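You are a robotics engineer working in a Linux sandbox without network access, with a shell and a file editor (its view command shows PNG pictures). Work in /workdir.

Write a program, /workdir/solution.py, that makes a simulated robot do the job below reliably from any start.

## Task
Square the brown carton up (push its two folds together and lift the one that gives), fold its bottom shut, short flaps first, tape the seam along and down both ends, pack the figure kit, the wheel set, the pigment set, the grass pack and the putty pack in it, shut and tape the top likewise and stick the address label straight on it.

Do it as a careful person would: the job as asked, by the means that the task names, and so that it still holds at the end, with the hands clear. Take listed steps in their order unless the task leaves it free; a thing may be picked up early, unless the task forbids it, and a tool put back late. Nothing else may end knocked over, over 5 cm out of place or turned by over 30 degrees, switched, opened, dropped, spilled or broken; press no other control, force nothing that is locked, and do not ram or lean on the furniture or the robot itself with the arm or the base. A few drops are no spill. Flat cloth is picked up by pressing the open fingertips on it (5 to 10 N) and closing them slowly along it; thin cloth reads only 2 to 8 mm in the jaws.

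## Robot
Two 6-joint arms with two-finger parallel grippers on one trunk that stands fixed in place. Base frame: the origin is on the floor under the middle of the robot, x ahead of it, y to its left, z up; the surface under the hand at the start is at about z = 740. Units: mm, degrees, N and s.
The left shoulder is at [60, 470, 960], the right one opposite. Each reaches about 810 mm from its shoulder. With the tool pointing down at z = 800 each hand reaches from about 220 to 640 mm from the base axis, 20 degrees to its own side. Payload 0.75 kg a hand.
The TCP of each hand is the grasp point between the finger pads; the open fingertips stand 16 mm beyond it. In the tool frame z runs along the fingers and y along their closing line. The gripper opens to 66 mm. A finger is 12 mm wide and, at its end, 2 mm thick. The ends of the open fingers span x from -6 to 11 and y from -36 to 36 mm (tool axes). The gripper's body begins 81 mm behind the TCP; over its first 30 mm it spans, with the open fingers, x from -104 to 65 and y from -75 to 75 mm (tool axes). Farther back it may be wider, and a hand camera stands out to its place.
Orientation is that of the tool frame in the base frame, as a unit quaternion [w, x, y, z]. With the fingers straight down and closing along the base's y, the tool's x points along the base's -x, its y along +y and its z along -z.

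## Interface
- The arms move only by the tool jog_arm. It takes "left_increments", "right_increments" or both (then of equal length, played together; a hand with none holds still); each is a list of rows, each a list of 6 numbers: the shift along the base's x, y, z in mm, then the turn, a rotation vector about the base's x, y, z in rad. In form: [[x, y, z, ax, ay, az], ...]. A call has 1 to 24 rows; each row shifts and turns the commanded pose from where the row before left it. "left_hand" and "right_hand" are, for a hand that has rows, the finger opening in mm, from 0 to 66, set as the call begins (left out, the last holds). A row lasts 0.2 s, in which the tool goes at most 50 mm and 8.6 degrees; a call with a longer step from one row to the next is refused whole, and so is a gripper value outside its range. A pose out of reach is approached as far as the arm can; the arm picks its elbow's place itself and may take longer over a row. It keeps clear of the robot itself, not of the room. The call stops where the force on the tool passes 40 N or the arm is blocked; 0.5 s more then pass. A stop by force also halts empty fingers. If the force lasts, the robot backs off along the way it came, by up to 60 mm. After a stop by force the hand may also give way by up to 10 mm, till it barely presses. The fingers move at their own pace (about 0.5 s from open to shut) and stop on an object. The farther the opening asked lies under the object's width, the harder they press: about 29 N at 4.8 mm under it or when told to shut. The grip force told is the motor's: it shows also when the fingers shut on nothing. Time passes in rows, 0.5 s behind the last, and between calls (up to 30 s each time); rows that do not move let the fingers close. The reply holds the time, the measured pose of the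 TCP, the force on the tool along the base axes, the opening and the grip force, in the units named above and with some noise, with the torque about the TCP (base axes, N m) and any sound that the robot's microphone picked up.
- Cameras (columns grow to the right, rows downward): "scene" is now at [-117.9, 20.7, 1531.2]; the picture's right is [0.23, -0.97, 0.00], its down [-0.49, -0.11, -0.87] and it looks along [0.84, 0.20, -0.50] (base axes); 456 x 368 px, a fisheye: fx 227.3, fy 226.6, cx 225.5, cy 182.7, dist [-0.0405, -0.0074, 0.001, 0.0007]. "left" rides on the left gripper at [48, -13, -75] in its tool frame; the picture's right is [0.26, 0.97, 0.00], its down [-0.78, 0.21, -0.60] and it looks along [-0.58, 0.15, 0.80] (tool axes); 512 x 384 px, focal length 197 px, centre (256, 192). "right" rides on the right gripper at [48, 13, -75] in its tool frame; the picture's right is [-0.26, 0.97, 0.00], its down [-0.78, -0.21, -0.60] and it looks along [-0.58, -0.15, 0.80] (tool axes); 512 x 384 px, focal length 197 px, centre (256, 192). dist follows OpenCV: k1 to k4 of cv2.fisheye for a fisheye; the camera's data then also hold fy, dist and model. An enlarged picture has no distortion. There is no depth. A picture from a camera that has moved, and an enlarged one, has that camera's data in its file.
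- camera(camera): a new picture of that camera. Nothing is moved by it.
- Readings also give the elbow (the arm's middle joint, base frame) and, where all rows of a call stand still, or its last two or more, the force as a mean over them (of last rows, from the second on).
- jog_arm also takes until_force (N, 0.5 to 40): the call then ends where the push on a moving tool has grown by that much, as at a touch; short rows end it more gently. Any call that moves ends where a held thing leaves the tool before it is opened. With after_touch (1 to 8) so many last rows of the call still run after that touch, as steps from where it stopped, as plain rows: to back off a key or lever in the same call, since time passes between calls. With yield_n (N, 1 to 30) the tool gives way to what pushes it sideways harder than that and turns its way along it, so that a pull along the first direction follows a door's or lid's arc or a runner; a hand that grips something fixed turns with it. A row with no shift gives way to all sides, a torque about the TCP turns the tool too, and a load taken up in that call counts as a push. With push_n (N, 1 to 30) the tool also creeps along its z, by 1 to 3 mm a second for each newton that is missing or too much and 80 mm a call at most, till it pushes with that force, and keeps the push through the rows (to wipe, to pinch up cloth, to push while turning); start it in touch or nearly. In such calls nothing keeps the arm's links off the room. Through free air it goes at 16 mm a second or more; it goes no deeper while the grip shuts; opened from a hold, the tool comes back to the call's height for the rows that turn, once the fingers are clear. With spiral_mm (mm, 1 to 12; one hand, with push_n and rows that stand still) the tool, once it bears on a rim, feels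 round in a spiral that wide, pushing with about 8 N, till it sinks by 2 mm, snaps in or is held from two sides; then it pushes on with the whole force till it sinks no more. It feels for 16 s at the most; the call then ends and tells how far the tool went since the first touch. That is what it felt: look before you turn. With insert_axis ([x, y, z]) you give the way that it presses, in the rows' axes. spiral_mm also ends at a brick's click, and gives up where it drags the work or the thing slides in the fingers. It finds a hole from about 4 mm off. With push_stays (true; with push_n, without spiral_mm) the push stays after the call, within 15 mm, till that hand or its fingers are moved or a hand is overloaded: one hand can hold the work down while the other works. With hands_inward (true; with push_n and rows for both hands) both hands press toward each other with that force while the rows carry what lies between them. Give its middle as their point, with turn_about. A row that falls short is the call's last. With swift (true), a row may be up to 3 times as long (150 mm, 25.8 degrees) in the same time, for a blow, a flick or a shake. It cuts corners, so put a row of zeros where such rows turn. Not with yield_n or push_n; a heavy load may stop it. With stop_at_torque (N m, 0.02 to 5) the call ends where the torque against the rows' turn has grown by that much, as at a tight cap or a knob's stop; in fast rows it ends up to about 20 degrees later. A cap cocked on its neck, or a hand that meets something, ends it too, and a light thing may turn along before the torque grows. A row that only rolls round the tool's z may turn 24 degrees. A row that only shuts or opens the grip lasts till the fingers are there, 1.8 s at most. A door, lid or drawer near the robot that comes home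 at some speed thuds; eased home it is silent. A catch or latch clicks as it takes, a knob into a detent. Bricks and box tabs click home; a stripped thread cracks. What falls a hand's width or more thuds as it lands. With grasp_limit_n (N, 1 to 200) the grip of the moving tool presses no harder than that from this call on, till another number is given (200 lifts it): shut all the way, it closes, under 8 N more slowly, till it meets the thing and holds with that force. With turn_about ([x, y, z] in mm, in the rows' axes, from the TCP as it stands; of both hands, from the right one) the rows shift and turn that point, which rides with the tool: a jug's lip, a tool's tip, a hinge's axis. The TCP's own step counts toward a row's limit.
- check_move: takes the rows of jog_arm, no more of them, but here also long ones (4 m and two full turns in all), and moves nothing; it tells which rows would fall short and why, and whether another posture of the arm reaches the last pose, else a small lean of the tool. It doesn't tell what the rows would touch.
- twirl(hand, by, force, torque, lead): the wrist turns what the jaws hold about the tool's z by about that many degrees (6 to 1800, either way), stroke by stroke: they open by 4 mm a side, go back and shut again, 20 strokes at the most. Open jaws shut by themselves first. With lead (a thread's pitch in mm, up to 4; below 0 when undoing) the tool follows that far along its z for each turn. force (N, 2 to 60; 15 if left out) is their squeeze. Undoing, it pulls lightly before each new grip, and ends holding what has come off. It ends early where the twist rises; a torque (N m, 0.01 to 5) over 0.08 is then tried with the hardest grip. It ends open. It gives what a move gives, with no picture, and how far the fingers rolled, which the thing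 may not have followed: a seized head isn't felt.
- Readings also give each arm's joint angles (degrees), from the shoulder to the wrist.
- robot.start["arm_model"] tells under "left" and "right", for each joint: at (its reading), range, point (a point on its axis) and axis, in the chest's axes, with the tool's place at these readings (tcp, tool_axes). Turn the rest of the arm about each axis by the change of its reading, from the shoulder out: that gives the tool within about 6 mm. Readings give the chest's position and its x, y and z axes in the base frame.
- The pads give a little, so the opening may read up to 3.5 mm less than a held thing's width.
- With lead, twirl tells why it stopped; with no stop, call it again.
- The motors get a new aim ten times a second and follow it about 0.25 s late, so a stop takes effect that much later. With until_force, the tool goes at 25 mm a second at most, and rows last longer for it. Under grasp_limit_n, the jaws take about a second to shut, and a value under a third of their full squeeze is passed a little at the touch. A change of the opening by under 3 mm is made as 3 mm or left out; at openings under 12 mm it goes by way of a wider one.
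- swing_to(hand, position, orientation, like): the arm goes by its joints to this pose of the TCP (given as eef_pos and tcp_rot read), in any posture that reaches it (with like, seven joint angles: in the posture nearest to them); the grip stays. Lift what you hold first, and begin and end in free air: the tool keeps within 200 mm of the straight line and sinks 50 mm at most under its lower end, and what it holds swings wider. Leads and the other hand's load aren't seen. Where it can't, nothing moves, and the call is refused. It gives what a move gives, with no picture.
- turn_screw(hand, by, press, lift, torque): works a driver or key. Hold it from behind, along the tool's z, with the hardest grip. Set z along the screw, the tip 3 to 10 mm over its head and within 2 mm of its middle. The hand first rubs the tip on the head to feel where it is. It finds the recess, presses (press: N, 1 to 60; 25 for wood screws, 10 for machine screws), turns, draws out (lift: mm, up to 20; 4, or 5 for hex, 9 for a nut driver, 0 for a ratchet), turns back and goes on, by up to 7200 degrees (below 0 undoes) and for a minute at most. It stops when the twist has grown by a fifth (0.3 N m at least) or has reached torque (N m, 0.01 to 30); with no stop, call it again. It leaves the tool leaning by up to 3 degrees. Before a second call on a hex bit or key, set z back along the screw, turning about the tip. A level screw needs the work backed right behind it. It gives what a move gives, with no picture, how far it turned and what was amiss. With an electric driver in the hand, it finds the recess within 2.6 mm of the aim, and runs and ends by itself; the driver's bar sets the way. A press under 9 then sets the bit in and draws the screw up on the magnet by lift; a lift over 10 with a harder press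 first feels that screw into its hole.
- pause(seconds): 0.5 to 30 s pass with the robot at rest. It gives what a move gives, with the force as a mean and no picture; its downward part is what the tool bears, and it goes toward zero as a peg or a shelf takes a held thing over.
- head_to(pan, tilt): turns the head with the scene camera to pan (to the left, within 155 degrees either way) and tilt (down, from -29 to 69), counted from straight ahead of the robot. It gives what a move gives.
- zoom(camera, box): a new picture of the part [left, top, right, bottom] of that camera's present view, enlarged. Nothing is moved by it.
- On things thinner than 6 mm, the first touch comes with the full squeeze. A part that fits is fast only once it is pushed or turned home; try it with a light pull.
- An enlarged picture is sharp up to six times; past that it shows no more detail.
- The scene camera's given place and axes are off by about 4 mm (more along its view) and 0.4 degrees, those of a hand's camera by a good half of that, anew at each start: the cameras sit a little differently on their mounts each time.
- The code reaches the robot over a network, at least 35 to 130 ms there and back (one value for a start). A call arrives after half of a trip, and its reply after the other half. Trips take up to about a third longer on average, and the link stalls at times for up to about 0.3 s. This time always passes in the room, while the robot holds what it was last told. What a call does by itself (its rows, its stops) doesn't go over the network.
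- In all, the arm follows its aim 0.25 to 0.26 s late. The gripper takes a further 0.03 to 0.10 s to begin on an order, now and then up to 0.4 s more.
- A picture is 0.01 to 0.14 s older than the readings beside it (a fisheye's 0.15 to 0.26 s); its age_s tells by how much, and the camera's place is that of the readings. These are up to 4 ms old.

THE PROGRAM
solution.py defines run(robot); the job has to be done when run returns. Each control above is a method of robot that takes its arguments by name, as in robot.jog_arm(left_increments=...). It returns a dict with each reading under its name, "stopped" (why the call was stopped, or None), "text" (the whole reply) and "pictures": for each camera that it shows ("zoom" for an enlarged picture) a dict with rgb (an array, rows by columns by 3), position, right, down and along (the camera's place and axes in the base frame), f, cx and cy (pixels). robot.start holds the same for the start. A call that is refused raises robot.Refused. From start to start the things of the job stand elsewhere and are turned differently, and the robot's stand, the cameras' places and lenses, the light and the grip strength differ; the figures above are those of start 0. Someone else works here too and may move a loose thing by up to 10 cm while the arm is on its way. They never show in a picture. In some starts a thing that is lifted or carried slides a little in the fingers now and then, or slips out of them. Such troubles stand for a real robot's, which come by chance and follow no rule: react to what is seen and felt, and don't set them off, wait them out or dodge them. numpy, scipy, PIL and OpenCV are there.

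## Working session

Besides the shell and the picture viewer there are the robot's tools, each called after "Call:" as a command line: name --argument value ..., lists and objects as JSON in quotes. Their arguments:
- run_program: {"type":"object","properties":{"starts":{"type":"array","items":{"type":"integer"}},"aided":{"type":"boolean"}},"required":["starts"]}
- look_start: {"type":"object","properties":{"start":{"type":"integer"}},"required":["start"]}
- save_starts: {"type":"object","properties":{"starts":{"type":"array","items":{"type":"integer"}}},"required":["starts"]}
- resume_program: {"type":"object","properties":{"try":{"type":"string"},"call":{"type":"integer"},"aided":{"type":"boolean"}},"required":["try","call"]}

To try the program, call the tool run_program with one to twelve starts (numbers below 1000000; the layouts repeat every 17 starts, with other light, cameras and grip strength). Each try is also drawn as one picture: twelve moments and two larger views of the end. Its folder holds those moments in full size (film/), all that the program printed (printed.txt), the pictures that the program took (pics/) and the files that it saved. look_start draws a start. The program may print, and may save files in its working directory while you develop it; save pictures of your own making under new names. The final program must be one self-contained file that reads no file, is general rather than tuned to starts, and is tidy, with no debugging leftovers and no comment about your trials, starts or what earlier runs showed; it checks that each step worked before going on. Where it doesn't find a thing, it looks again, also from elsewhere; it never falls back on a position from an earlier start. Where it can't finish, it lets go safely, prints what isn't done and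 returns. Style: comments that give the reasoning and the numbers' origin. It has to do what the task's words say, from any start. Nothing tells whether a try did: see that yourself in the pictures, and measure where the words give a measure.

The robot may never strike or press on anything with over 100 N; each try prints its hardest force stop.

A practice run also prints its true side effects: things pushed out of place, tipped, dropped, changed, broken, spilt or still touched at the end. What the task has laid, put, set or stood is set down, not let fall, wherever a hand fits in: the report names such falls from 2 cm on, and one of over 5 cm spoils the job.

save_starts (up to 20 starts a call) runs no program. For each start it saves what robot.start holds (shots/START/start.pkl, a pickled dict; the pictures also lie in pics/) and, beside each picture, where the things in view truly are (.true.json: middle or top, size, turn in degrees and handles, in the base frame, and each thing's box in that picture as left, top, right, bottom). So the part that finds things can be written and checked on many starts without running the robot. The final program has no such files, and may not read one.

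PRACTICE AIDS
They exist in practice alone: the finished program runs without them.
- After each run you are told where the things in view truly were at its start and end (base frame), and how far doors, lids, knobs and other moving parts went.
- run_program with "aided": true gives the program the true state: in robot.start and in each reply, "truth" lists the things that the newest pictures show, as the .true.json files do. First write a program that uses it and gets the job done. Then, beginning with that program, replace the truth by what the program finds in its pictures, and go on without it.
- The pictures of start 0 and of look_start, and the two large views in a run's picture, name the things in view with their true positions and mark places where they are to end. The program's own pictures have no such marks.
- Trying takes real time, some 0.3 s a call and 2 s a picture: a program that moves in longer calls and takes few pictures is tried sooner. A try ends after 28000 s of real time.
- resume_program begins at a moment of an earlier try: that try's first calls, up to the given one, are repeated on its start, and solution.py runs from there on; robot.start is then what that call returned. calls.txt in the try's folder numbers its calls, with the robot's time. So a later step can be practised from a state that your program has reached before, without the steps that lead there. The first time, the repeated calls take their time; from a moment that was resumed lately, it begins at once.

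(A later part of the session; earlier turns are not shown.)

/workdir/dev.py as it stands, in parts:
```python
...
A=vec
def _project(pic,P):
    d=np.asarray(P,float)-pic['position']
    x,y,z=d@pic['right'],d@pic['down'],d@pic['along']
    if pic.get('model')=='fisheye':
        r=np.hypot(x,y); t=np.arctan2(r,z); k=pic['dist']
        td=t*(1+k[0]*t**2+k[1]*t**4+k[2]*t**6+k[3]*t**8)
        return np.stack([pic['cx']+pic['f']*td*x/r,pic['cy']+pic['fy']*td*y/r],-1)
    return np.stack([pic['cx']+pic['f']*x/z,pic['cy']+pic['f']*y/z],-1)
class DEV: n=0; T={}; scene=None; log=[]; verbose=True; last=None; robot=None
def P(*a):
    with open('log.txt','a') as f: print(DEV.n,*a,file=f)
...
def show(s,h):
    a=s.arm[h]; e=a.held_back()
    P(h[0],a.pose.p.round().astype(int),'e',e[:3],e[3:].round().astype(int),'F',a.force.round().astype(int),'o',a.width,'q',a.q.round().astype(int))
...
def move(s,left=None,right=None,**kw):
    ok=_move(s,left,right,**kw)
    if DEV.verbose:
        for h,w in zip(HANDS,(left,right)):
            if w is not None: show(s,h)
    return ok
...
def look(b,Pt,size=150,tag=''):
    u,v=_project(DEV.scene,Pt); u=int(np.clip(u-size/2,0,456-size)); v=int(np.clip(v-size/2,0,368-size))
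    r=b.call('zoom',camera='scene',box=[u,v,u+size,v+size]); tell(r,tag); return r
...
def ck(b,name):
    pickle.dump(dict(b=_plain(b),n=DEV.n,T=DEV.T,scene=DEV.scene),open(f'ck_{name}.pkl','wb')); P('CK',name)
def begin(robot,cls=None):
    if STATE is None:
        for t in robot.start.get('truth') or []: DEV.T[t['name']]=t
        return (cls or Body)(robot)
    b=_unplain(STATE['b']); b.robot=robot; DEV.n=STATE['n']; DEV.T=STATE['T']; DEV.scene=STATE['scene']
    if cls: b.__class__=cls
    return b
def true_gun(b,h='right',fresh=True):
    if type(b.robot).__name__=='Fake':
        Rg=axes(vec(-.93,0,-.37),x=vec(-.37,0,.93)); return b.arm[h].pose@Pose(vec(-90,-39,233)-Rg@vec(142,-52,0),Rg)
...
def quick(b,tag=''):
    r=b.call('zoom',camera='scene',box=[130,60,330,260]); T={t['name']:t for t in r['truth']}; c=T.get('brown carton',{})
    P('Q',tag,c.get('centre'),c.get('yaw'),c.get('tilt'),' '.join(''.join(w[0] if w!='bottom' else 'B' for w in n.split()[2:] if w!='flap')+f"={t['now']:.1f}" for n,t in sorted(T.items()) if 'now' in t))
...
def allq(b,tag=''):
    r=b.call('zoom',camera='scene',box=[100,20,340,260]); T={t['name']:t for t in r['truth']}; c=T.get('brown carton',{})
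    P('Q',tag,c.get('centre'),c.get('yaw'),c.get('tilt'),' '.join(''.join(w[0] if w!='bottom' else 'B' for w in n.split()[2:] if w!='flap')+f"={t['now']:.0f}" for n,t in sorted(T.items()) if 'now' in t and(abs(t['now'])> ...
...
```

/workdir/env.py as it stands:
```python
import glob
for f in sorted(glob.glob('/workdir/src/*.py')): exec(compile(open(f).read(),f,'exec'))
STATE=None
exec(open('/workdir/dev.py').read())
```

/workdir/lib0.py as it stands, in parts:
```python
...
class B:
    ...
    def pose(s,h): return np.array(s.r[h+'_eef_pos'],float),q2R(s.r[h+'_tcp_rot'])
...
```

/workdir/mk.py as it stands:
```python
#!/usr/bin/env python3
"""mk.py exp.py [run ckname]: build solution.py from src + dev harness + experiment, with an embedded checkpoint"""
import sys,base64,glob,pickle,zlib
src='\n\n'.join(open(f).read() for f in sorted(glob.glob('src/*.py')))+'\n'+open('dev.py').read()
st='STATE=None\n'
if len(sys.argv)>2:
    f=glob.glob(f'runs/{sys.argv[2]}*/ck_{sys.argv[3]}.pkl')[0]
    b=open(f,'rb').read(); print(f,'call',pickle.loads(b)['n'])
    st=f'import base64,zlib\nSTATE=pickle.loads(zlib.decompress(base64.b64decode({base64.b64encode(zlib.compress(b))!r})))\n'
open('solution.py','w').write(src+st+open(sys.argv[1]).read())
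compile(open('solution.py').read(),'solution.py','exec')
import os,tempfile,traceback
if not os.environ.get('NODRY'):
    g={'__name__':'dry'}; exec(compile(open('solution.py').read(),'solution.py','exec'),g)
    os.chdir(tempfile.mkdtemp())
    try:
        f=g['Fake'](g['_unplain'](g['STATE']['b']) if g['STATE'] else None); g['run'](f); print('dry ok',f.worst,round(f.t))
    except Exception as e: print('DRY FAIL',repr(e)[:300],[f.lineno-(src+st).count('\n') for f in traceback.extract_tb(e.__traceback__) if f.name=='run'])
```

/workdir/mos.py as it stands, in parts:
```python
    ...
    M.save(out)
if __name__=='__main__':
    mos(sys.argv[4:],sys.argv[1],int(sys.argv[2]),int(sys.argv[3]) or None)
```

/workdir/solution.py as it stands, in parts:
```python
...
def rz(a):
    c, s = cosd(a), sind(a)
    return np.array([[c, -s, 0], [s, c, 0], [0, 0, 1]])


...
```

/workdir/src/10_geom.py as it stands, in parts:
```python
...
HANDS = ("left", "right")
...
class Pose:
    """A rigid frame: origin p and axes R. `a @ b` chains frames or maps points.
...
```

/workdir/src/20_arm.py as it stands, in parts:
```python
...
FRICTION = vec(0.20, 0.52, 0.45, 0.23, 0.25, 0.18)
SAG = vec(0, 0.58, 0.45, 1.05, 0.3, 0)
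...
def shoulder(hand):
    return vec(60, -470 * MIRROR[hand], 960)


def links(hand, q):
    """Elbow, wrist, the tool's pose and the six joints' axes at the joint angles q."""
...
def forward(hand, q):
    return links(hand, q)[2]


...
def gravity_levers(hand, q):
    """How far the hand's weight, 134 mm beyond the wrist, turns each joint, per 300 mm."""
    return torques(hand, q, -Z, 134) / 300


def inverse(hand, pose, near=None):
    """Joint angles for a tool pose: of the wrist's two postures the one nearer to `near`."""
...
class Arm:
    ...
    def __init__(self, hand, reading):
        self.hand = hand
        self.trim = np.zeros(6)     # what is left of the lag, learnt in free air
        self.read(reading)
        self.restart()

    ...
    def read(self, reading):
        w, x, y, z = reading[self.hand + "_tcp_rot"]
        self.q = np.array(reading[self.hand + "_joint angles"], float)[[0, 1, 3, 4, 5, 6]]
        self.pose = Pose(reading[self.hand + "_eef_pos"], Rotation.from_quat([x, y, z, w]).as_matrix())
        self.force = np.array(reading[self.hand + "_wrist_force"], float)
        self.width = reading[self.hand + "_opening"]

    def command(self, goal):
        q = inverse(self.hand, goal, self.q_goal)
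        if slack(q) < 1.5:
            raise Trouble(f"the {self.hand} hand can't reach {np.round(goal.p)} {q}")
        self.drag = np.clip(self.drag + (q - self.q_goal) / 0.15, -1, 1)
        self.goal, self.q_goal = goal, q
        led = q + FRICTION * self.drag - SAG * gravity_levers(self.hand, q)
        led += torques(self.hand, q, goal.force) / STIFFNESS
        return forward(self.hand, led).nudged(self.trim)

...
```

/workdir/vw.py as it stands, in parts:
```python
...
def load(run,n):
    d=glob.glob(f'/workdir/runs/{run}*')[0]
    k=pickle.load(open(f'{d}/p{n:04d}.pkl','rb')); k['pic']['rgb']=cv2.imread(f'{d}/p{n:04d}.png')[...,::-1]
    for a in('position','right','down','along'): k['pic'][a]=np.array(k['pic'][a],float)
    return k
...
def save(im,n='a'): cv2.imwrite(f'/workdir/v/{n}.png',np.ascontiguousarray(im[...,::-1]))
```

View /workdir/v/a.png

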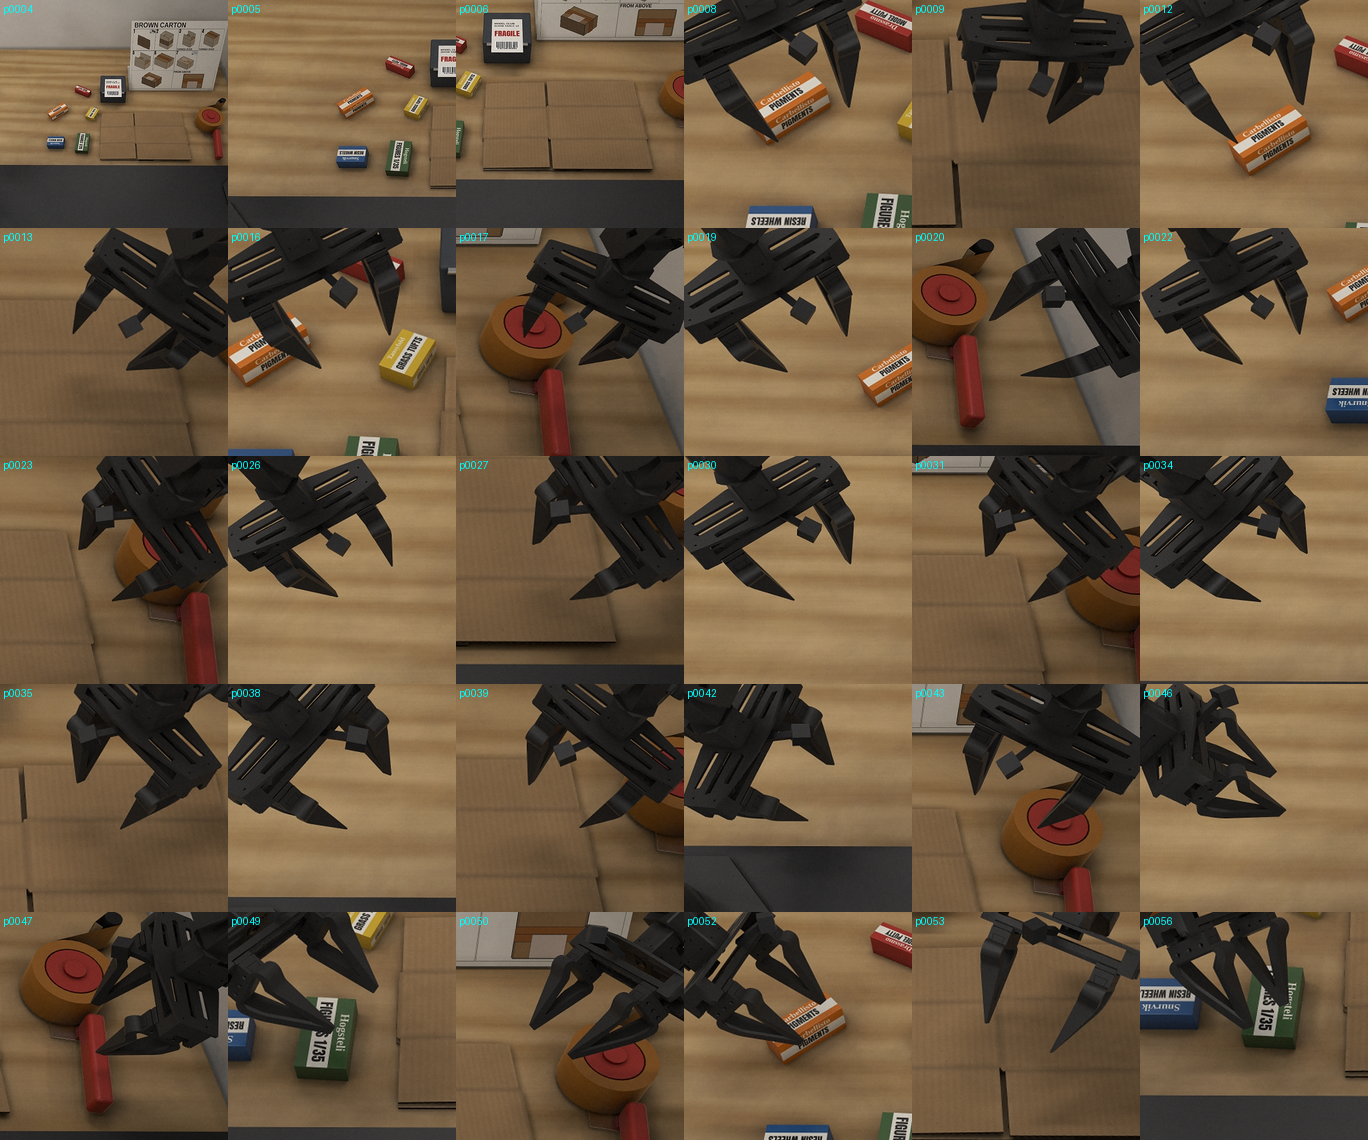

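```bash
cd /workdir; cat > cal.py <<'E'
exec(open('vw.py').read())
import os
def tip_solid(w,s,L=24):
    return np.array([(x,s*(w/2+y),16-d) for d in(0,L) for x in(-2.5-.344*d,7.5+.194*d) for y in(-0.0+.087*d,1.5+.404*d)])
def find_tip(pic,T,w,s,reach=22):
    P3=T@tip_solid(w,s); uv=_project(pic,P3); scale=pic['f']/((P3[0]-pic['position'])@pic['along'])
    g=np.log(cv2.GaussianBlur(pic['rgb'].max(2).astype(np.float32),(0,0),.7)+8); lo=np.percentile(g,3); g=np.clip(g,lo+.45,lo+1.1)
    end=uv[:4].mean(0); r=int(30*scale); c=np.round(end).astype(int)
    m=np.zeros((8*(2*r+1),)*2,np.uint8); big=_project(pic,T@tip_solid(w,s,40))
    cv2.fillConvexPoly(m,cv2.convexHull(np.round((big-c+r+.5)*8-.5).astype(np.int32)),255)
    m=cv2.resize(m,(2*r+1,)*2,interpolation=cv2.INTER_AREA)/np.float32(255)
    yy,xx=np.mgrid[-r:r+1,-r:r+1]; near=np.hypot(xx,yy)<.8*np.linalg.norm(uv[4:].mean(0)-end)
    k=(cv2.GaussianBlur(m,(0,0),1.5*scale)-m)*near; k[k>0]/=k[k>0].sum(); k[k<0]/=-k[k<0].sum()
    S=cv2.filter2D(g,-1,k.astype(np.float32)); n=int(reach*scale); y0,x0=max(c[1]-n,1),max(c[0]-n,1)
    W=S[y0:min(c[1]+n,454),x0:min(c[0]+n,454)]; j,i=np.unravel_index(W.argmax(),W.shape); j+=y0; i+=x0
    sub=lambda a,b,c_:.5*(a-c_)/(a-2*b+c_-1e-9)
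    d=A(i+sub(*S[j,i-1:i+2]),j+sub(*S[j-1:j+2,i]))-c
    return _project(pic,T@A(2.5,s*(w/2+.75),16))+d,S[j,i],uv+d,scale
if __name__=='__main__':
  D=[]; ims=[]
  for st in(0,1,2):
    d=f'061_start{st}'; fs=sorted(glob.glob(f'runs/{d}/p*.pkl'))[4:]
    tr={}
    with open(f'runs/{d}/tr.pkl','rb') as f:
        try:
            while 1: t=pickle.load(f); tr[t['n']]=t
        except EOFError: pass
    for i,f in enumerate(fs):
        n=int(f[-8:-4]); k=load(d,n); h=HANDS[i%2]; p,R,q,w=k['arms'][h]; T=Pose(p,R)
        t=tr[max(m for m in tr if m<n)][h]
        for s in(1,-1):
            uv,sc,out,scale=find_tip(k['pic'],T,w,s)
            D.append(dict(st=st,h=h,n=n,q=q,T=(p,R),w=w,s=s,uv=uv,sc=sc,pic=dict(k['pic'],rgb=None),scale=scale,qs=inverse(h,Pose(*t['sent']),q),F=t['F']))
            if st==0 and i%3==0:
                c=np.round(uv).astype(int); im=cv2.resize(cv2.copyMakeBorder(np.ascontiguousarray(k['pic']['rgb']),50,50,50,50,0)[c[1]+5:c[1]+95,c[0]+5:c[0]+95],(225,225),interpolation=cv2.INTER_CUBIC)
                im=np.clip(im*1.6,0,255).astype(np.uint8)
                cv2.polylines(im,[cv2.convexHull(np.round((out-c+45.5)*2.5-.5).astype(np.int32))],1,(0,255,0)); cv2.putText(im,'%.2f'%sc,(3,12),0,.45,(0,255,255)); ims.append(im)
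  pickle.dump(D,open('v/cal.pkl','wb'))
  save(np.vstack([np.hstack(ims[i:i+6]) for i in range(0,30,6)]))
E
python3 cal.py
```

```text
(no output)
```

View /workdir/v/a.png

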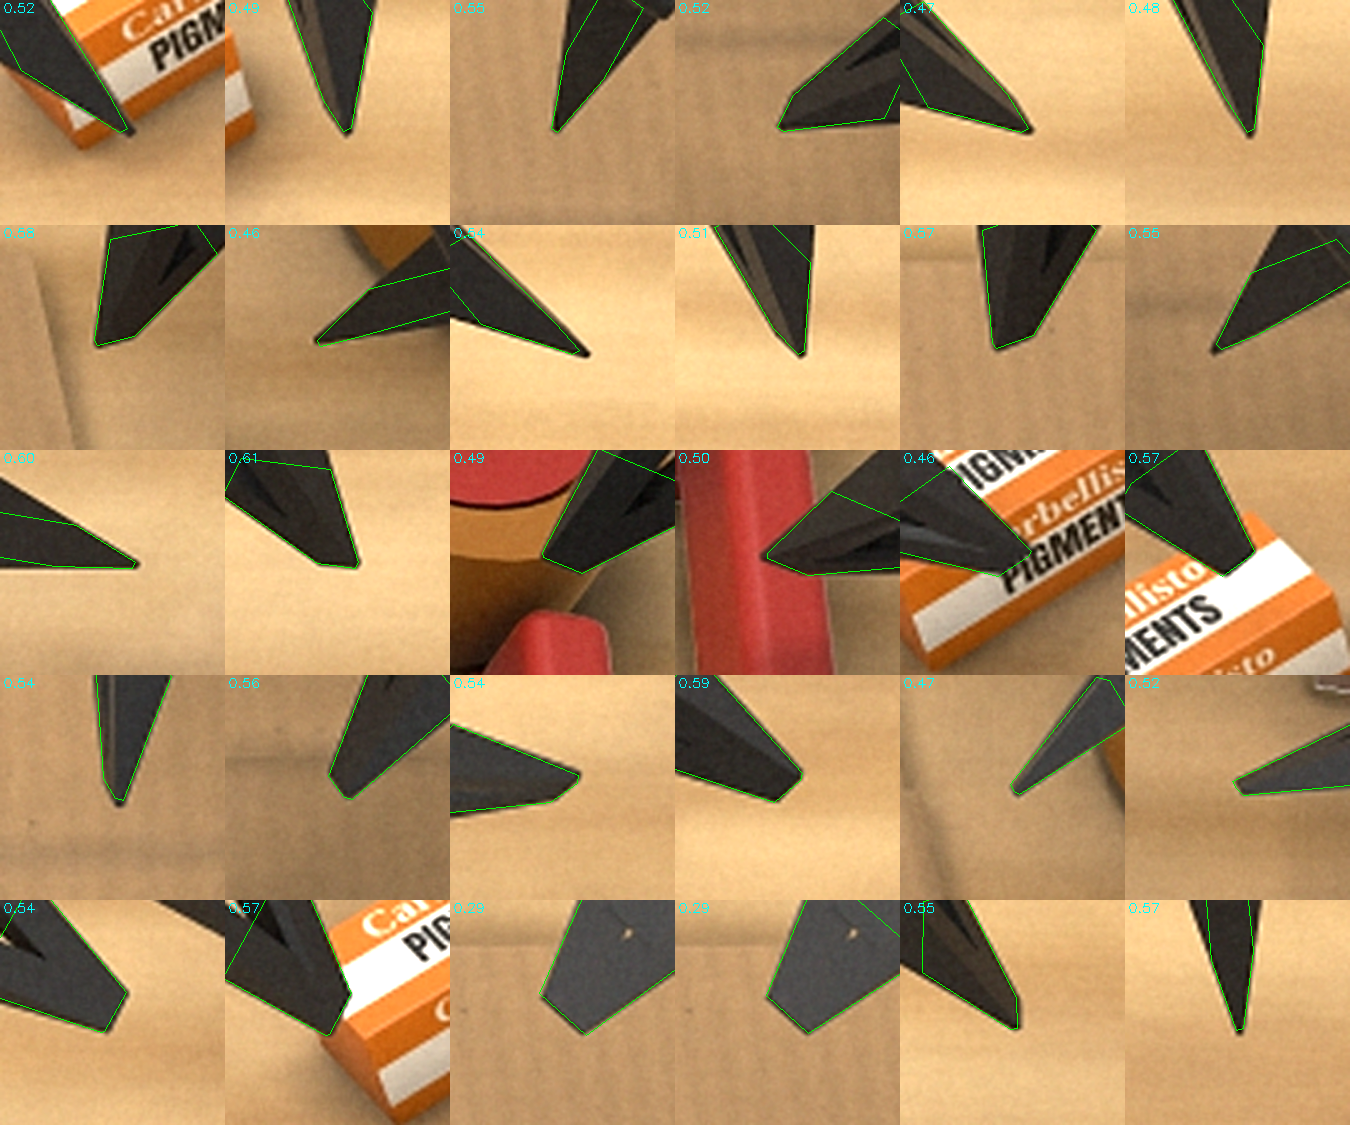

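```bash
cd /workdir; cat > cal2.py <<'E'
exec(open('vw.py').read())
D=[d for d in pickle.load(open('v/cal.pkl','rb')) if d['sc']>.42]
def grav(h,q):
    e,w,T,spin=links(h,q); s=shoulder(h); piv=np.array([s,s,e,w,w,w])
    L=lambda p:np.cross(spin,p-piv)@(-Z)
    return (L((s+e)/2)*.8*A(1,1,0,0,0,0)+L(e+.55*(w-e))*.75*A(1,1,1,0,0,0)+L(T@A(-8,0,-105))*.95)*.00981
for d in D:
    d['g']=grav(d['h'],d['q']); d['T']=Pose(*d['T']); d['F0']=forward(d['h'],d['q']); d['tip']=d['T']@A(2.5,d['s']*(d['w']/2+.75),16)
    e,w,T,spin=links(d['h'],d['q']); s=shoulder(d['h']); d['J']=np.cross(spin,d['tip']-np.array([s,s,e,w,w,w])).T*np.pi/180
    d['lag']=d['qs']-d['q']+SAG*gravity_levers(d['h'],d['q'])
print('fk vs read',np.abs([d['F0'].p-d['T'].p for d in D]).max(0), 'g rms',np.sqrt(np.mean([d['g']**2 for d in D],0)))
def design(d,terms):
    pic=d['pic']; v=d['tip']-pic['position']; z=v@pic['along']
    B=np.array([pic['right']-pic['along']*(v@pic['right'])/z,pic['down']-pic['along']*(v@pic['down'])/z])
    y=(d['uv']-_project(pic,d['tip']))/d['scale']; cols={}; st,h=d['st'],d['h']; BJ=B@d['J']
    for i in range(3):
        cols['camp',st,i]=(-B[:,i],4); cols['camr',st,i]=(-B@np.cross(np.eye(3)[i],v)*np.pi/180,.4)
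        if 'tool' in terms: cols['tool',i]=(B@d['T'].R[:,i],2)
        if 'base' in terms: cols['base',st,h,i]=(B[:,i],2)
        if 'tools' in terms: cols['tools',st,h,i]=(B@d['T'].R[:,i],2)
    cols['w',]=(B@d['T'].R[:,1]*d['s'],1)
    for j in range(6):
        if 'off' in terms: cols['off',st,h,j]=(BJ[:,j],1.5)
        if j and 'k' in terms: cols['k',j]=(BJ[:,j]*d['g'][j],3)
        if j and 'ks' in terms: cols['ks',st,h,j]=(BJ[:,j]*d['g'][j],.3)
        if j>2 and 'bl' in terms: cols['bl',j]=(BJ[:,j]*np.tanh(d['g'][j]/.05),1)
        if 'fr' in terms: cols['fr',j]=(BJ[:,j]*np.tanh(d['lag'][j]/.1),1)
        if 'gain' in terms: cols['gain',st,h,j]=(BJ[:,j]*(d['q'][j]-A(40,20,90,0,60,0)[j])/100,1.5)
        for n in(1,2):
            if 'ecc%d'%n in terms:
                for f in(sind,cosd): cols['ecc',n,st,h,j,f.__name__]=(BJ[:,j]*f(n*d['q'][j]),1)
    return y,cols
def fit(terms,show=()):
    R=[design(d,terms) for d in D]; keys=sorted({k for _,c in R for k in c},key=str); ix={k:i for i,k in enumerate(keys)}
    M=np.zeros((2*len(D),len(keys))); sg=np.zeros(len(keys))
    for i,(_,c) in enumerate(R):
        for k,(v,s) in c.items(): M[2*i:2*i+2,ix[k]]=v; sg[ix[k]]=s
    y=np.concatenate([r[0] for r in R]); w=np.ones(len(y))
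    for it in range(6):
        x=np.linalg.solve((M.T*w)@M/.5+np.diag(sg**-2),(M.T*w)@y/.5); r=y-M@x; w=1/(1+(r/2.5)**2)
    print(terms,len(keys),'raw %.1f'%np.sqrt(np.mean(y**2)),'rms %.2f med %.2f p95 %.2f'%(np.sqrt(np.mean(r**2)),np.median(abs(r)),np.percentile(abs(r),95)))
    for s in show:
        print('  ',s,np.array2string(np.array([x[ix[k]] for k in keys if k[0]==s]),precision=2))
    return r
if __name__=='__main__':
  fit(''); fit('off'); fit('k'.split()); fit('off k tool'.split(),['off','k','tool','camp','camr','w'])
  for t in('bl','fr','ks','gain','base','tools','ecc1','ecc2'): fit('off k tool'.split()+[t],[t] if t in('bl','fr') else [])
E
python3 cal2.py
```

```text
fk vs read [0.8 1.1 0.9] g rms [0.  5.3 3.2 0.3 0.3 0. ]
 19 raw 7.4 rms 3.15 med 1.31 p95 6.90
off 55 raw 7.4 rms 1.25 med 0.50 p95 1.56
['k'] 24 raw 7.4 rms 3.11 med 1.29 p95 7.01
['off', 'k', 'tool'] 63 raw 7.4 rms 1.19 med 0.33 p95 1.49
   off [-1.3  -0.05 -0.02  2.23 -0.   -0.79  1.03  0.16 -0.04 -1.29 -2.51 -1.61  0.1  -0.13 -0.4  -1.22  0.02 -1.54  0.85  0.35 -0.34 -0.99 -3.27 -4.41  0.09 -0.08 -0.31  0.64 -0.41 -0.23 -0.6   0.01 -0.29
  0.88  0.96  1.06]
   k [-0.01  0.09  0.16  0.03  0.27]
   tool [ 0.68 -0.17 -0.7 ]
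   camp [-3.66 -5.29  0.94 12.39 -1.03 -1.55 -4.32  3.48  1.91]
   camr [ 0.06  0.17  0.71 -0.15  0.28  0.7   0.22  0.28  0.28]
   w [0.4]
['off', 'k', 'tool', 'bl'] 66 raw 7.4 rms 1.19 med 0.33 p95 1.51
   bl [-0.01 -0.03  0.05]
['off', 'k', 'tool', 'fr'] 69 raw 7.4 rms 1.18 med 0.33 p95 1.44
   fr [-0.04 -0.04 -0.01  0.01 -0.   -0.13]
['off', 'k', 'tool', 'ks'] 93 raw 7.4 rms 1.18 med 0.33 p95 1.36
['off', 'k', 'tool', 'gain'] 99 raw 7.4 rms 1.15 med 0.32 p95 1.31
['off', 'k', 'tool', 'base'] 81 raw 7.4 rms 1.18 med 0.32 p95 1.43
['off', 'k', 'tool', 'tools'] 81 raw 7.4 rms 1.18 med 0.33 p95 1.52
['off', 'k', 'tool', 'ecc1'] 135 raw 7.4 rms 1.12 med 0.30 p95 1.29
['off', 'k', 'tool', 'ecc2'] 135 raw 7.4 rms 1.11 med 0.27 p95 1.32
```

```bash
cd /workdir
python3 - <<'E'
s=open('src/20_arm.py').read()
s=s.replace('''        self.trim = np.zeros(6)     # what is left of the lag, learnt in free air
''','''        self.offset = np.zeros(6)   # true joint angles less the ones read
        self.trim = np.zeros(6)     # what is left of the lag, learnt in free air
''')
s=s.replace('''        w, x, y, z = reading[self.hand + "_tcp_rot"]
        self.q = np.array(reading[self.hand + "_joint angles"], float)[[0, 1, 3, 4, 5, 6]]
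        self.pose = Pose(reading[self.hand + "_eef_pos"], Rotation.from_quat([x, y, z, w]).as_matrix())
''','''        self.q = np.array(reading[self.hand + "_joint angles"], float)[[0, 1, 3, 4, 5, 6]] + self.offset
        self.pose = forward(self.hand, self.q)
''')
s=s.replace('''    def command(self, goal):''','''    def recalibrate(self, change):
        self.offset, self.q, self.q_goal = self.offset + change, self.q + change, self.q_goal + change
        self.pose, self.goal = forward(self.hand, self.q), forward(self.hand, self.q_goal)

    def command(self, goal):''')
s=s.replace("led = q + FRICTION","led = q - self.offset + FRICTION")
open('src/20_arm.py','w').write(s)
s=open('dev.py').read()
s=s.replace('''    if cls: b.__class__=cls
''','''    if cls: b.__class__=cls
    for h,a in b.arm.items():
        if not hasattr(a,'offset'): a.offset=np.zeros(6); a.recalibrate(OFF0[h])
''')
s=s.replace("def begin(","OFF0=dict(left=A(-1.3,-.05,-.02,2.23,0,-.79),right=A(1.03,.16,-.04,-1.29,-2.51,-1.61))\ndef begin(")
open('dev.py','w').write(s)
s=open('e1.py').read()
E
sed -n '/^TP=A/,$p' runs/060_start0/solution.py | sed '/^def run/,$d' > lib1.py; cat lib1.py > e1.py; cat >> e1.py <<'E'
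def run(robot):
    b=begin(robot); L,R=b.arm['left'],b.arm['right']; DEV.verbose=False
    C=Pose((327,-40,835),rz(4))
    b.move(**clamp(C,113.5,20,up=38),free=True)
    b.move(**both([clamp(C,113.5,0,up=38),clamp(C,113.5,-1,7,up=38)]),speed=6); show(b,'left'); show(b,'right')
    D=Pose((335,-40,890))
    b.move(**clamp(D,113.5,-1,7,up=38),speed=10); allq(b); show(b,'left'); show(b,'right')
    for r0,r1 in((0,90),(90,180)):
        b.move(**both([clamp(D,113.5,-1,7,up=38,roll=r) for r in np.linspace(r0,r1,10)[1:]]),speed=15,spin=6); show(b,'left'); show(b,'right'); look(b,D.p,200)
    E=Pose((335,-40,811))
    b.move(**clamp(E,113.5,-1,7,up=38,roll=180),speed=8); allq(b); show(b,'left'); show(b,'right')
    b.move(**both([clamp(E,113.5,0,0,up=38,roll=180),clamp(E,113.5,25,0,up=38,roll=180),clamp(E+150*Z,113.5,50,0,up=38,roll=180)]),speed=12); allq(b); look(b,D.p,200); ck(b,'a')
E
python3 mk.py e1.py 060 a
```

```text
runs/060_start0/ck_a.pkl call 235
dry ok {'left': {'slack': 31, 'pitch': 30, 'jump': 20}, 'right': {'slack': 33, 'pitch': 41, 'jump': 13}} 20
```

Call:
resume_program --try "060_start0" --call 235 --aided true

```text
start 0: the program ran to its end; ended at 440 s after 13 calls; force stops 0; side effects: none; picture: runs/062_start0/film.png
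truly, at the start (base frame, mm): brown carton middle [365.0, -65.0, 742.0], turned -90.0 degrees; figure kit middle [318.0, 117.0, 753.0], turned 177.0 degrees; brown carton inside top [325.0, -65.0, 818.0], turned -90.0 degrees; wheel set middle [320.0, 228.0, 755.0], turned 90.0 degrees; pigment set middle [486.0, 243.0, 757.0], turned -48.0 degrees; grass pack middle [476.0, 85.0, 752.0], turned -24.0 degrees; putty pack middle [620.0, 138.0, 754.0], turned 61.0 degrees; address label middle [580.0, -10.0, 815.0], turned -90.0 degrees; brown carton back bottom flap middle [281.0, -215.0, 751.0], turned to 0.0 degrees (shut 90.0, open 0.0); brown carton back wall middle [365.0, -215.0, 751.0], turned to 178.0 degrees (shut 90.0, open 0.0); brown carton front bottom flap middle [281.0, -65.0, 742.0], turned to 0.0 degrees (shut 90.0, open 0.0); brown carton left bottom flap middle [285.0, -30.0, 748.0], turned to 0.0 degrees (shut 90.0, open 0.0); brown carton left wall middle [365.0, -30.0, 748.0], turned to 2.0 degrees (shut 90.0, open 0.0); brown carton back top flap middle [449.0, -215.0, 751.0], turned to 0.0 degrees (shut 90.0, open 0.0); brown carton front top flap middle [449.0, -65.0, 742.0], turned to 0.0 degrees (shut 90.0, open 0.0); brown carton left top flap middle [445.0, -30.0, 748.0], turned to 0.0 degrees (shut 90.0, open 0.0)
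truly, at the end (base frame, mm): brown carton middle [352.0, -42.0, 861.0], turned 91.0 degrees; figure kit middle [315.0, 118.0, 753.0], turned 176.0 degrees; brown carton inside top [275.0, -43.0, 901.0], turned 91.0 degrees; wheel set middle [320.0, 228.0, 755.0], turned 90.0 degrees; pigment set middle [486.0, 243.0, 757.0], turned -48.0 degrees; grass pack middle [476.0, 85.0, 752.0], turned -24.0 degrees; putty pack middle [620.0, 138.0, 754.0], turned 61.0 degrees; address label middle [580.0, -10.0, 815.0], turned -90.0 degrees; brown carton left bottom flap middle [278.0, -114.0, 903.0], turned to 89.9 degrees (shut 90.0, open 0.0); brown carton left wall middle [277.0, -152.0, 861.0], turned to 87.9 degrees (shut 90.0, open 0.0); brown carton right bottom flap middle [273.0, 33.0, 903.0], turned to 89.9 degrees (shut 90.0, open 0.0); brown carton right wall middle [273.0, 72.0, 861.0], turned to 87.9 degrees (shut 90.0, open 0.0); brown carton front bottom flap middle [314.0, -42.0, 907.0], turned to 90.2 degrees (shut 90.0, open 0.0); brown carton left top flap middle [277.0, -152.0, 782.0], turned to 0.2 degrees (shut 90.0, open 0.0); brown carton right top flap middle [273.0, 72.0, 782.0], turned to 0.0 degrees (shut 90.0, open 0.0); brown carton back bottom flap middle [236.0, -38.0, 907.0], turned to 89.8 degrees (shut 90.0, open 0.0)
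truly, parts that move: brown carton back bottom flap turns from 90 (shut) to 0 (open) degrees: 0 at the start, 0 to 89.9 on the way, 89.8 at the end; brown carton back wall turns from 90 (shut) to 0 (open) degrees: 178 at the start, 92.1 to 178 on the way, 92.1 at the end; brown carton front bottom flap turns from 90 (shut) to 0 (open) degrees: 0 at the start, 0 to 90.3 on the way, 90.2 at the end; brown carton left bottom flap turns from 90 (shut) to 0 (open) degrees: 0 at the start, 0 to 90 on the way, 89.9 at the end; brown carton left wall turns from 90 (shut) to 0 (open) degrees: 2 at the start, 2 to 87.9 on the way, 87.9 at the end; brown carton back top flap turns from 90 (shut) to 0 (open) degrees: 0 at the start, 0 to 1.1 on the way, 0.9 at the end; brown carton front top flap turns from 90 (shut) to 0 (open) degrees: 0 at the start, -0.3 to 0.7 on the way, 0.7 at the end; brown carton left top flap turns from 90 (shut) to 0 (open) degrees: 0 at the start, 0 to 0.2 on the way, 0.2 at the end
```

```bash
cd /workdir; ./S 3 456 | cut -c1-170
```

```text
/workdir/runs/062_start0/
237 l [320  86 846] e [ 2.1 -0.6 -1.1] [ 0 -1  0] F [-3 11  4] o 65.7 q [  42   22  124  104   34 -137]
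237 r [ 337 -166  845] e [ 0.9  0.1 -1.6] [0 0 0] F [ -3 -12   4] o 65.7 q [  27   20  127   84   46 -137]
239 Q  [403.0, -42.0, 861.0] 92.0 90 bB=90 fB=90 lB=90 lw=88 rB=90
239 l [333  86 898] e [-2.3 -0.2 -4.1] [0 0 0] F [-2  5 -8] o 65.7 q [  40   16  118   81   38 -116]
239 r [ 334 -166  899] e [-0.9  0.6 -3.2] [0 0 0] F [ 8 -3 -6] o 65.7 q [  28   10  128   78   45 -122]
240 l [340  88 891] e [ 2.4 -0.2  0.9] [0 0 0] F [ 7  3 -6] o 65.1 q [ 33  35 123 122  78 -72]
240 r [ 339 -168  890] e [ 1.4  0.3 -0.4] [0 1 1] F [ 8 -4 -7] o 65.4 q [ 20  33 130 108  85 -73]
241 T  C[388, -42, 861] yaw91 tilt90 In[311, -43, 901] bB=90 fB=90 lB=90 lt=0 lw=88 rB=90 rt=-0 rw=88
242 l [335  90 897] e [ 0.2  0.4 -0.8] [ 0 -1 -1] F [-9 14  3] o 65.7 q [ 39  16 118  81  38  62]
242 r [ 333 -169  897] e [-1.9  1.1 -1.1] [1 1 2] F [-9 -9  2] o 65.7 q [ 27  11 127  78  48  55]
243 T  C[350, -42, 861] yaw91 tilt90 In[273, -43, 901] bB=90 fB=90 lB=90 lt=-0 lw=88 rB=90 rt=-0 rw=88
245 Q  [352.0, -41.0, 861.0] 91.0 90 fB=90 lB=90 lw=88 rB=90
245 l [334  90 820] e [-0.8 -0.1  1.4] [ 0  0 -1] F [-5 14 11] o 66.0 q [ 39  28 120  98  39  42]
245 r [ 335 -168  820] e [0.3 1.3 1.1] [1 1 1] F [ -5 -10  11] o 65.7 q [ 27  25 128  92  47  36]
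247 Q  [352.0, -42.0, 861.0] 91.0 90 bB=90 fB=90 lB=90 lw=88 rB=90
248 T  C[352, -42, 861] yaw91 tilt90 In[275, -43, 901] bB=90 fB=90 lB=90 lt=0 lw=88 rB=90 rt=0 rw=88
248 CK a
```

View /workdir/v/a.png

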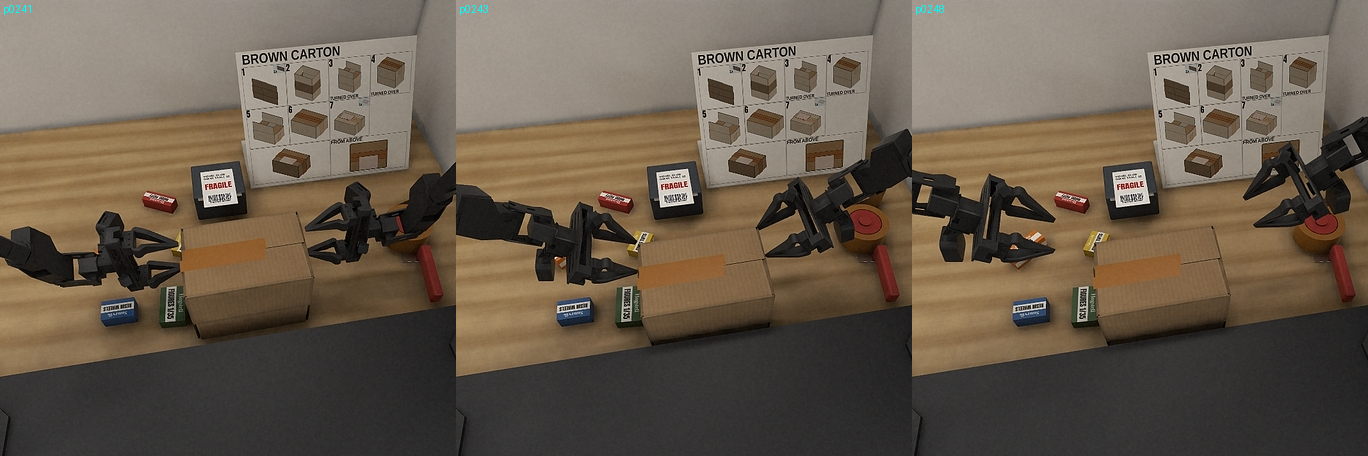

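```bash
cd /workdir; cat lib1.py > e1.py; cat >> e1.py <<'E'
def run(robot):
    b=begin(robot); L,R=b.arm['left'],b.arm['right']; DEV.verbose=False
    C=Pose((327,-40,845),rz(4))
    def rep(t):
        quick(b,t)
        for h,a in b.arm.items():
            lag=inverse(h,a.sent,a.q-a.offset)-(a.q-a.offset); P('   ',h,a.pose@TP,'lag',np.array2string(lag,precision=2),'F',a.force,'w',a.width)
    b.move(**clamp(C,113.5,15,up=38),free=True); rep('free')
    for F,up in((7,38),(14,38),(7,10)):
        b.move(**both([clamp(C,113.5,0,up=up),clamp(C,113.5,0,F,up=up)]),speed=6); rep(('on',F,up))
        b.move(**clamp(C+25*Z,113.5,0,F,up=up),speed=3); rep('up')
        b.move(**clamp(C,113.5,0,F,up=up),speed=5); b.move(**clamp(C,113.5,10,0,up=up),speed=5); C=tc(b,C)
E
python3 mk.py e1.py 060 a
```

```text
runs/060_start0/ck_a.pkl call 235
dry ok {'left': {'slack': 8, 'pitch': 31, 'jump': 19}, 'right': {'slack': 14, 'pitch': 46, 'jump': 13}} 23
```

Call:
resume_program --try "060_start0" --call 235 --aided true

```text
start 0: the program ran to its end; ended at 444 s after 23 calls; force stops 0; side effects: none; picture: runs/063_start0/film.png
truly, at the start (base frame, mm): brown carton middle [365.0, -65.0, 742.0], turned -90.0 degrees; figure kit middle [318.0, 117.0, 753.0], turned 177.0 degrees; brown carton inside top [325.0, -65.0, 818.0], turned -90.0 degrees; wheel set middle [320.0, 228.0, 755.0], turned 90.0 degrees; pigment set middle [486.0, 243.0, 757.0], turned -48.0 degrees; grass pack middle [476.0, 85.0, 752.0], turned -24.0 degrees; putty pack middle [620.0, 138.0, 754.0], turned 61.0 degrees; address label middle [580.0, -10.0, 815.0], turned -90.0 degrees; brown carton back bottom flap middle [281.0, -215.0, 751.0], turned to 0.0 degrees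 (shut 90.0, open 0.0); brown carton back wall middle [365.0, -215.0, 751.0], turned to 178.0 degrees (shut 90.0, open 0.0); brown carton front bottom flap middle [281.0, -65.0, 742.0], turned to 0.0 degrees (shut 90.0, open 0.0); brown carton left bottom flap middle [285.0, -30.0, 748.0], turned to 0.0 degrees (shut 90.0, open 0.0); brown carton left wall middle [365.0, -30.0, 748.0], turned to 2.0 degrees (shut 90.0, open 0.0); brown carton back top flap middle [449.0, -215.0, 751.0], turned to 0.0 degrees (shut 90.0, open 0.0); brown carton front top flap middle [449.0, -65.0, 742.0], turned to 0.0 degrees (shut 90.0, open 0.0); brown carton left top flap middle [445.0, -30.0, 748.0], turned to 0.0 degrees (shut 90.0, open 0.0)
truly, at the end (base frame, mm): brown carton middle [397.0, -36.0, 861.0], turned 99.0 degrees; figure kit middle [315.0, 118.0, 753.0], turned 176.0 degrees; brown carton inside top [321.0, -48.0, 901.0], turned 99.0 degrees; wheel set middle [320.0, 228.0, 755.0], turned 90.0 degrees; pigment set middle [486.0, 243.0, 757.0], turned -48.0 degrees; grass pack middle [476.0, 85.0, 752.0], turned -24.0 degrees; putty pack middle [620.0, 138.0, 754.0], turned 61.0 degrees; address label middle [580.0, -10.0, 815.0], turned -90.0 degrees; brown carton right wall middle [303.0, 65.0, 861.0], turned to 87.9 degrees (shut 90.0, open 0.0); brown carton left wall middle [339.0, -156.0, 861.0], turned to 87.9 degrees (shut 90.0, open 0.0); brown carton right top flap middle [303.0, 65.0, 782.0], turned to -0.0 degrees (shut 90.0, open 0.0); brown carton left top flap middle [339.0, -156.0, 782.0], turned to 0.0 degrees (shut 90.0, open 0.0); brown carton right bottom flap middle [308.0, 27.0, 903.0], turned to 89.9 degrees (shut 90.0, open 0.0); brown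 carton left bottom flap middle [334.0, -118.0, 903.0], turned to 89.9 degrees (shut 90.0, open 0.0); brown carton back bottom flap middle [282.0, -49.0, 907.0], turned to 89.8 degrees (shut 90.0, open 0.0); brown carton front bottom flap middle [359.0, -42.0, 907.0], turned to 90.2 degrees (shut 90.0, open 0.0)
truly, parts that move: brown carton back bottom flap turns from 90 (shut) to 0 (open) degrees: 0 at the start, 0 to 89.9 on the way, 89.8 at the end; brown carton back wall turns from 90 (shut) to 0 (open) degrees: 178 at the start, 92.1 to 178 on the way, 92.1 at the end; brown carton front bottom flap turns from 90 (shut) to 0 (open) degrees: 0 at the start, 0 to 90.3 on the way, 90.2 at the end; brown carton left bottom flap turns from 90 (shut) to 0 (open) degrees: 0 at the start, 0 to 90 on the way, 89.9 at the end; brown carton left wall turns from 90 (shut) to 0 (open) degrees: 2 at the start, 2 to 87.9 on the way, 87.9 at the end; brown carton back top flap turns from 90 (shut) to 0 (open) degrees: 0 at the start, 0 to 0 on the way, 0 at the end; brown carton front top flap turns from 90 (shut) to 0 (open) degrees: 0 at the start, 0 to 0 on the way, 0 at the end; brown carton left top flap turns from 90 (shut) to 0 (open) degrees: 0 at the start, 0 to 0 on the way, 0 at the end
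```

```bash
cd /workdir; ./S 3 456 | cut -c1-170
```

```text
/workdir/runs/063_start0/
237 Q free [403.0, -36.0, 861.0] 94.0 90 bB=89.9 bw=92.1 lB=90.0 lt=0.0 lw=87.9 rB=90.0 rt=-0.0 rw=87.9
237     left [318.7  91.5 844. ] lag [-0.23 -0.55  0.76  0.75  0.38 -0.63] F [ 1.8 -1.2  3.7] w 65.7
237     right [ 336.4 -171.2  843.7] lag [-0.82 -1.23  0.37 -0.76  1.87  0.71] F [1.8 1.2 3.1] w 65.7
239 Q ('on', 7, 38) [402.0, -36.0, 861.0] 96.0 90 bB=89.9 fB=90.3 lB=90.0 lt=0.0 lw=87.9 rB=90.0 rt=-0.0 rw=87.9
239     left [320.6  75.3 844.1] lag [ 1.36 -0.82 -0.43 -0.07  0.44  1.05] F [-3.6 11.4  4.8] w 65.7
239     right [ 335.  -155.   843.5] lag [ 1.12 -1.43 -0.72 -0.94  1.76  1.59] F [ -6.  -11.9   3.7] w 65.7
241 Q up [402.0, -35.0, 861.0] 96.0 90 bB=89.9 fB=90.3 lB=90.0 lt=0.0 lw=87.9 rB=90.0 rt=-0.0 rw=87.9
241     left [316.9  76.  866.5] lag [ 1.16 -1.97 -0.78 -0.17  0.32  0.59] F [-0.6  5.9 -8. ] w 65.7
241     right [ 333.5 -154.1  868. ] lag [ 0.93 -2.42 -1.03 -1.35  2.41  1.64] F [ 1.1 -5.3 -7.6] w 65.7
244 carton [325. -43.] 6.0 244 244
246 Q ('on', 14, 38) [400.0, -35.0, 861.0] 98.0 90 bB=89.9 fB=90.3 lB=89.9 lt=0.0 lw=87.9 rB=89.9 rt=-0.0 rw=87.9
246     left [311.4  72.2 843.4] lag [ 2.19 -1.31 -0.82  0.88  0.86 -0.3 ] F [-3.1 15.8 -2.2] w 65.7
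246     right [ 334.6 -156.7  844. ] lag [ 2.87 -1.39 -0.83 -0.47  2.07  0.97] F [ -3.3 -15.    4. ] w 65.7
248 Q up [400.0, -35.0, 861.0] 98.0 90 bB=89.9 fB=90.2 lB=89.9 lt=0.0 lw=87.9 rB=89.9 rt=-0.0 rw=87.9
248     left [309.1  72.4 865.9] lag [ 2.09 -2.04 -1.19  0.25  0.53  0.26] F [-1.8 14.  -6.6] w 65.7
248     right [ 334.3 -156.9  866.3] lag [ 2.77 -2.6  -1.22 -0.65  2.56  1.32] F [  1.6 -13.   -8.3] w 65.7
251 carton [324. -45.] 8.0 251 251
253 Q ('on', 7, 10) [399.0, -36.0, 862.0] 99.0 90 bB=89.8 fB=90.2 lB=89.9 lt=0.0 lw=87.9 rB=89.9 rt=-0.0 rw=87.9
253     left [306.6  66.2 845.7] lag [ 0.47 -0.54 -0.14 -0.13  0.33  0.22] F [-4.4  8.2  7. ] w 65.7
253     right [ 340.3 -157.4  843.8] lag [ 1.17 -1.41 -0.28 -1.01  1.28  0.75] F [-2.6 -7.4  3.1] w 65.7
255 Q up [397.0, -36.0, 882.0] 99.0 89 bB=89.8 fB=90.2 lB=89.9 lt=0.0 lw=87.9 rB=89.9 rt=-0.0 rw=87.9
255     left [304.7  66.6 866.2] lag [ 0.27 -1.87  0.39 -0.6   0.33  0.67] F [  3.5   0.4 -10.7] w 65.7
255     right [ 338.3 -157.6  865.9] lag [ 1.07 -2.59  0.25 -1.27  1.18  0.77] F [  8.6  -3.8 -10.3] w 65.7
258 carton [321. -48.] 9.0 258 258
```

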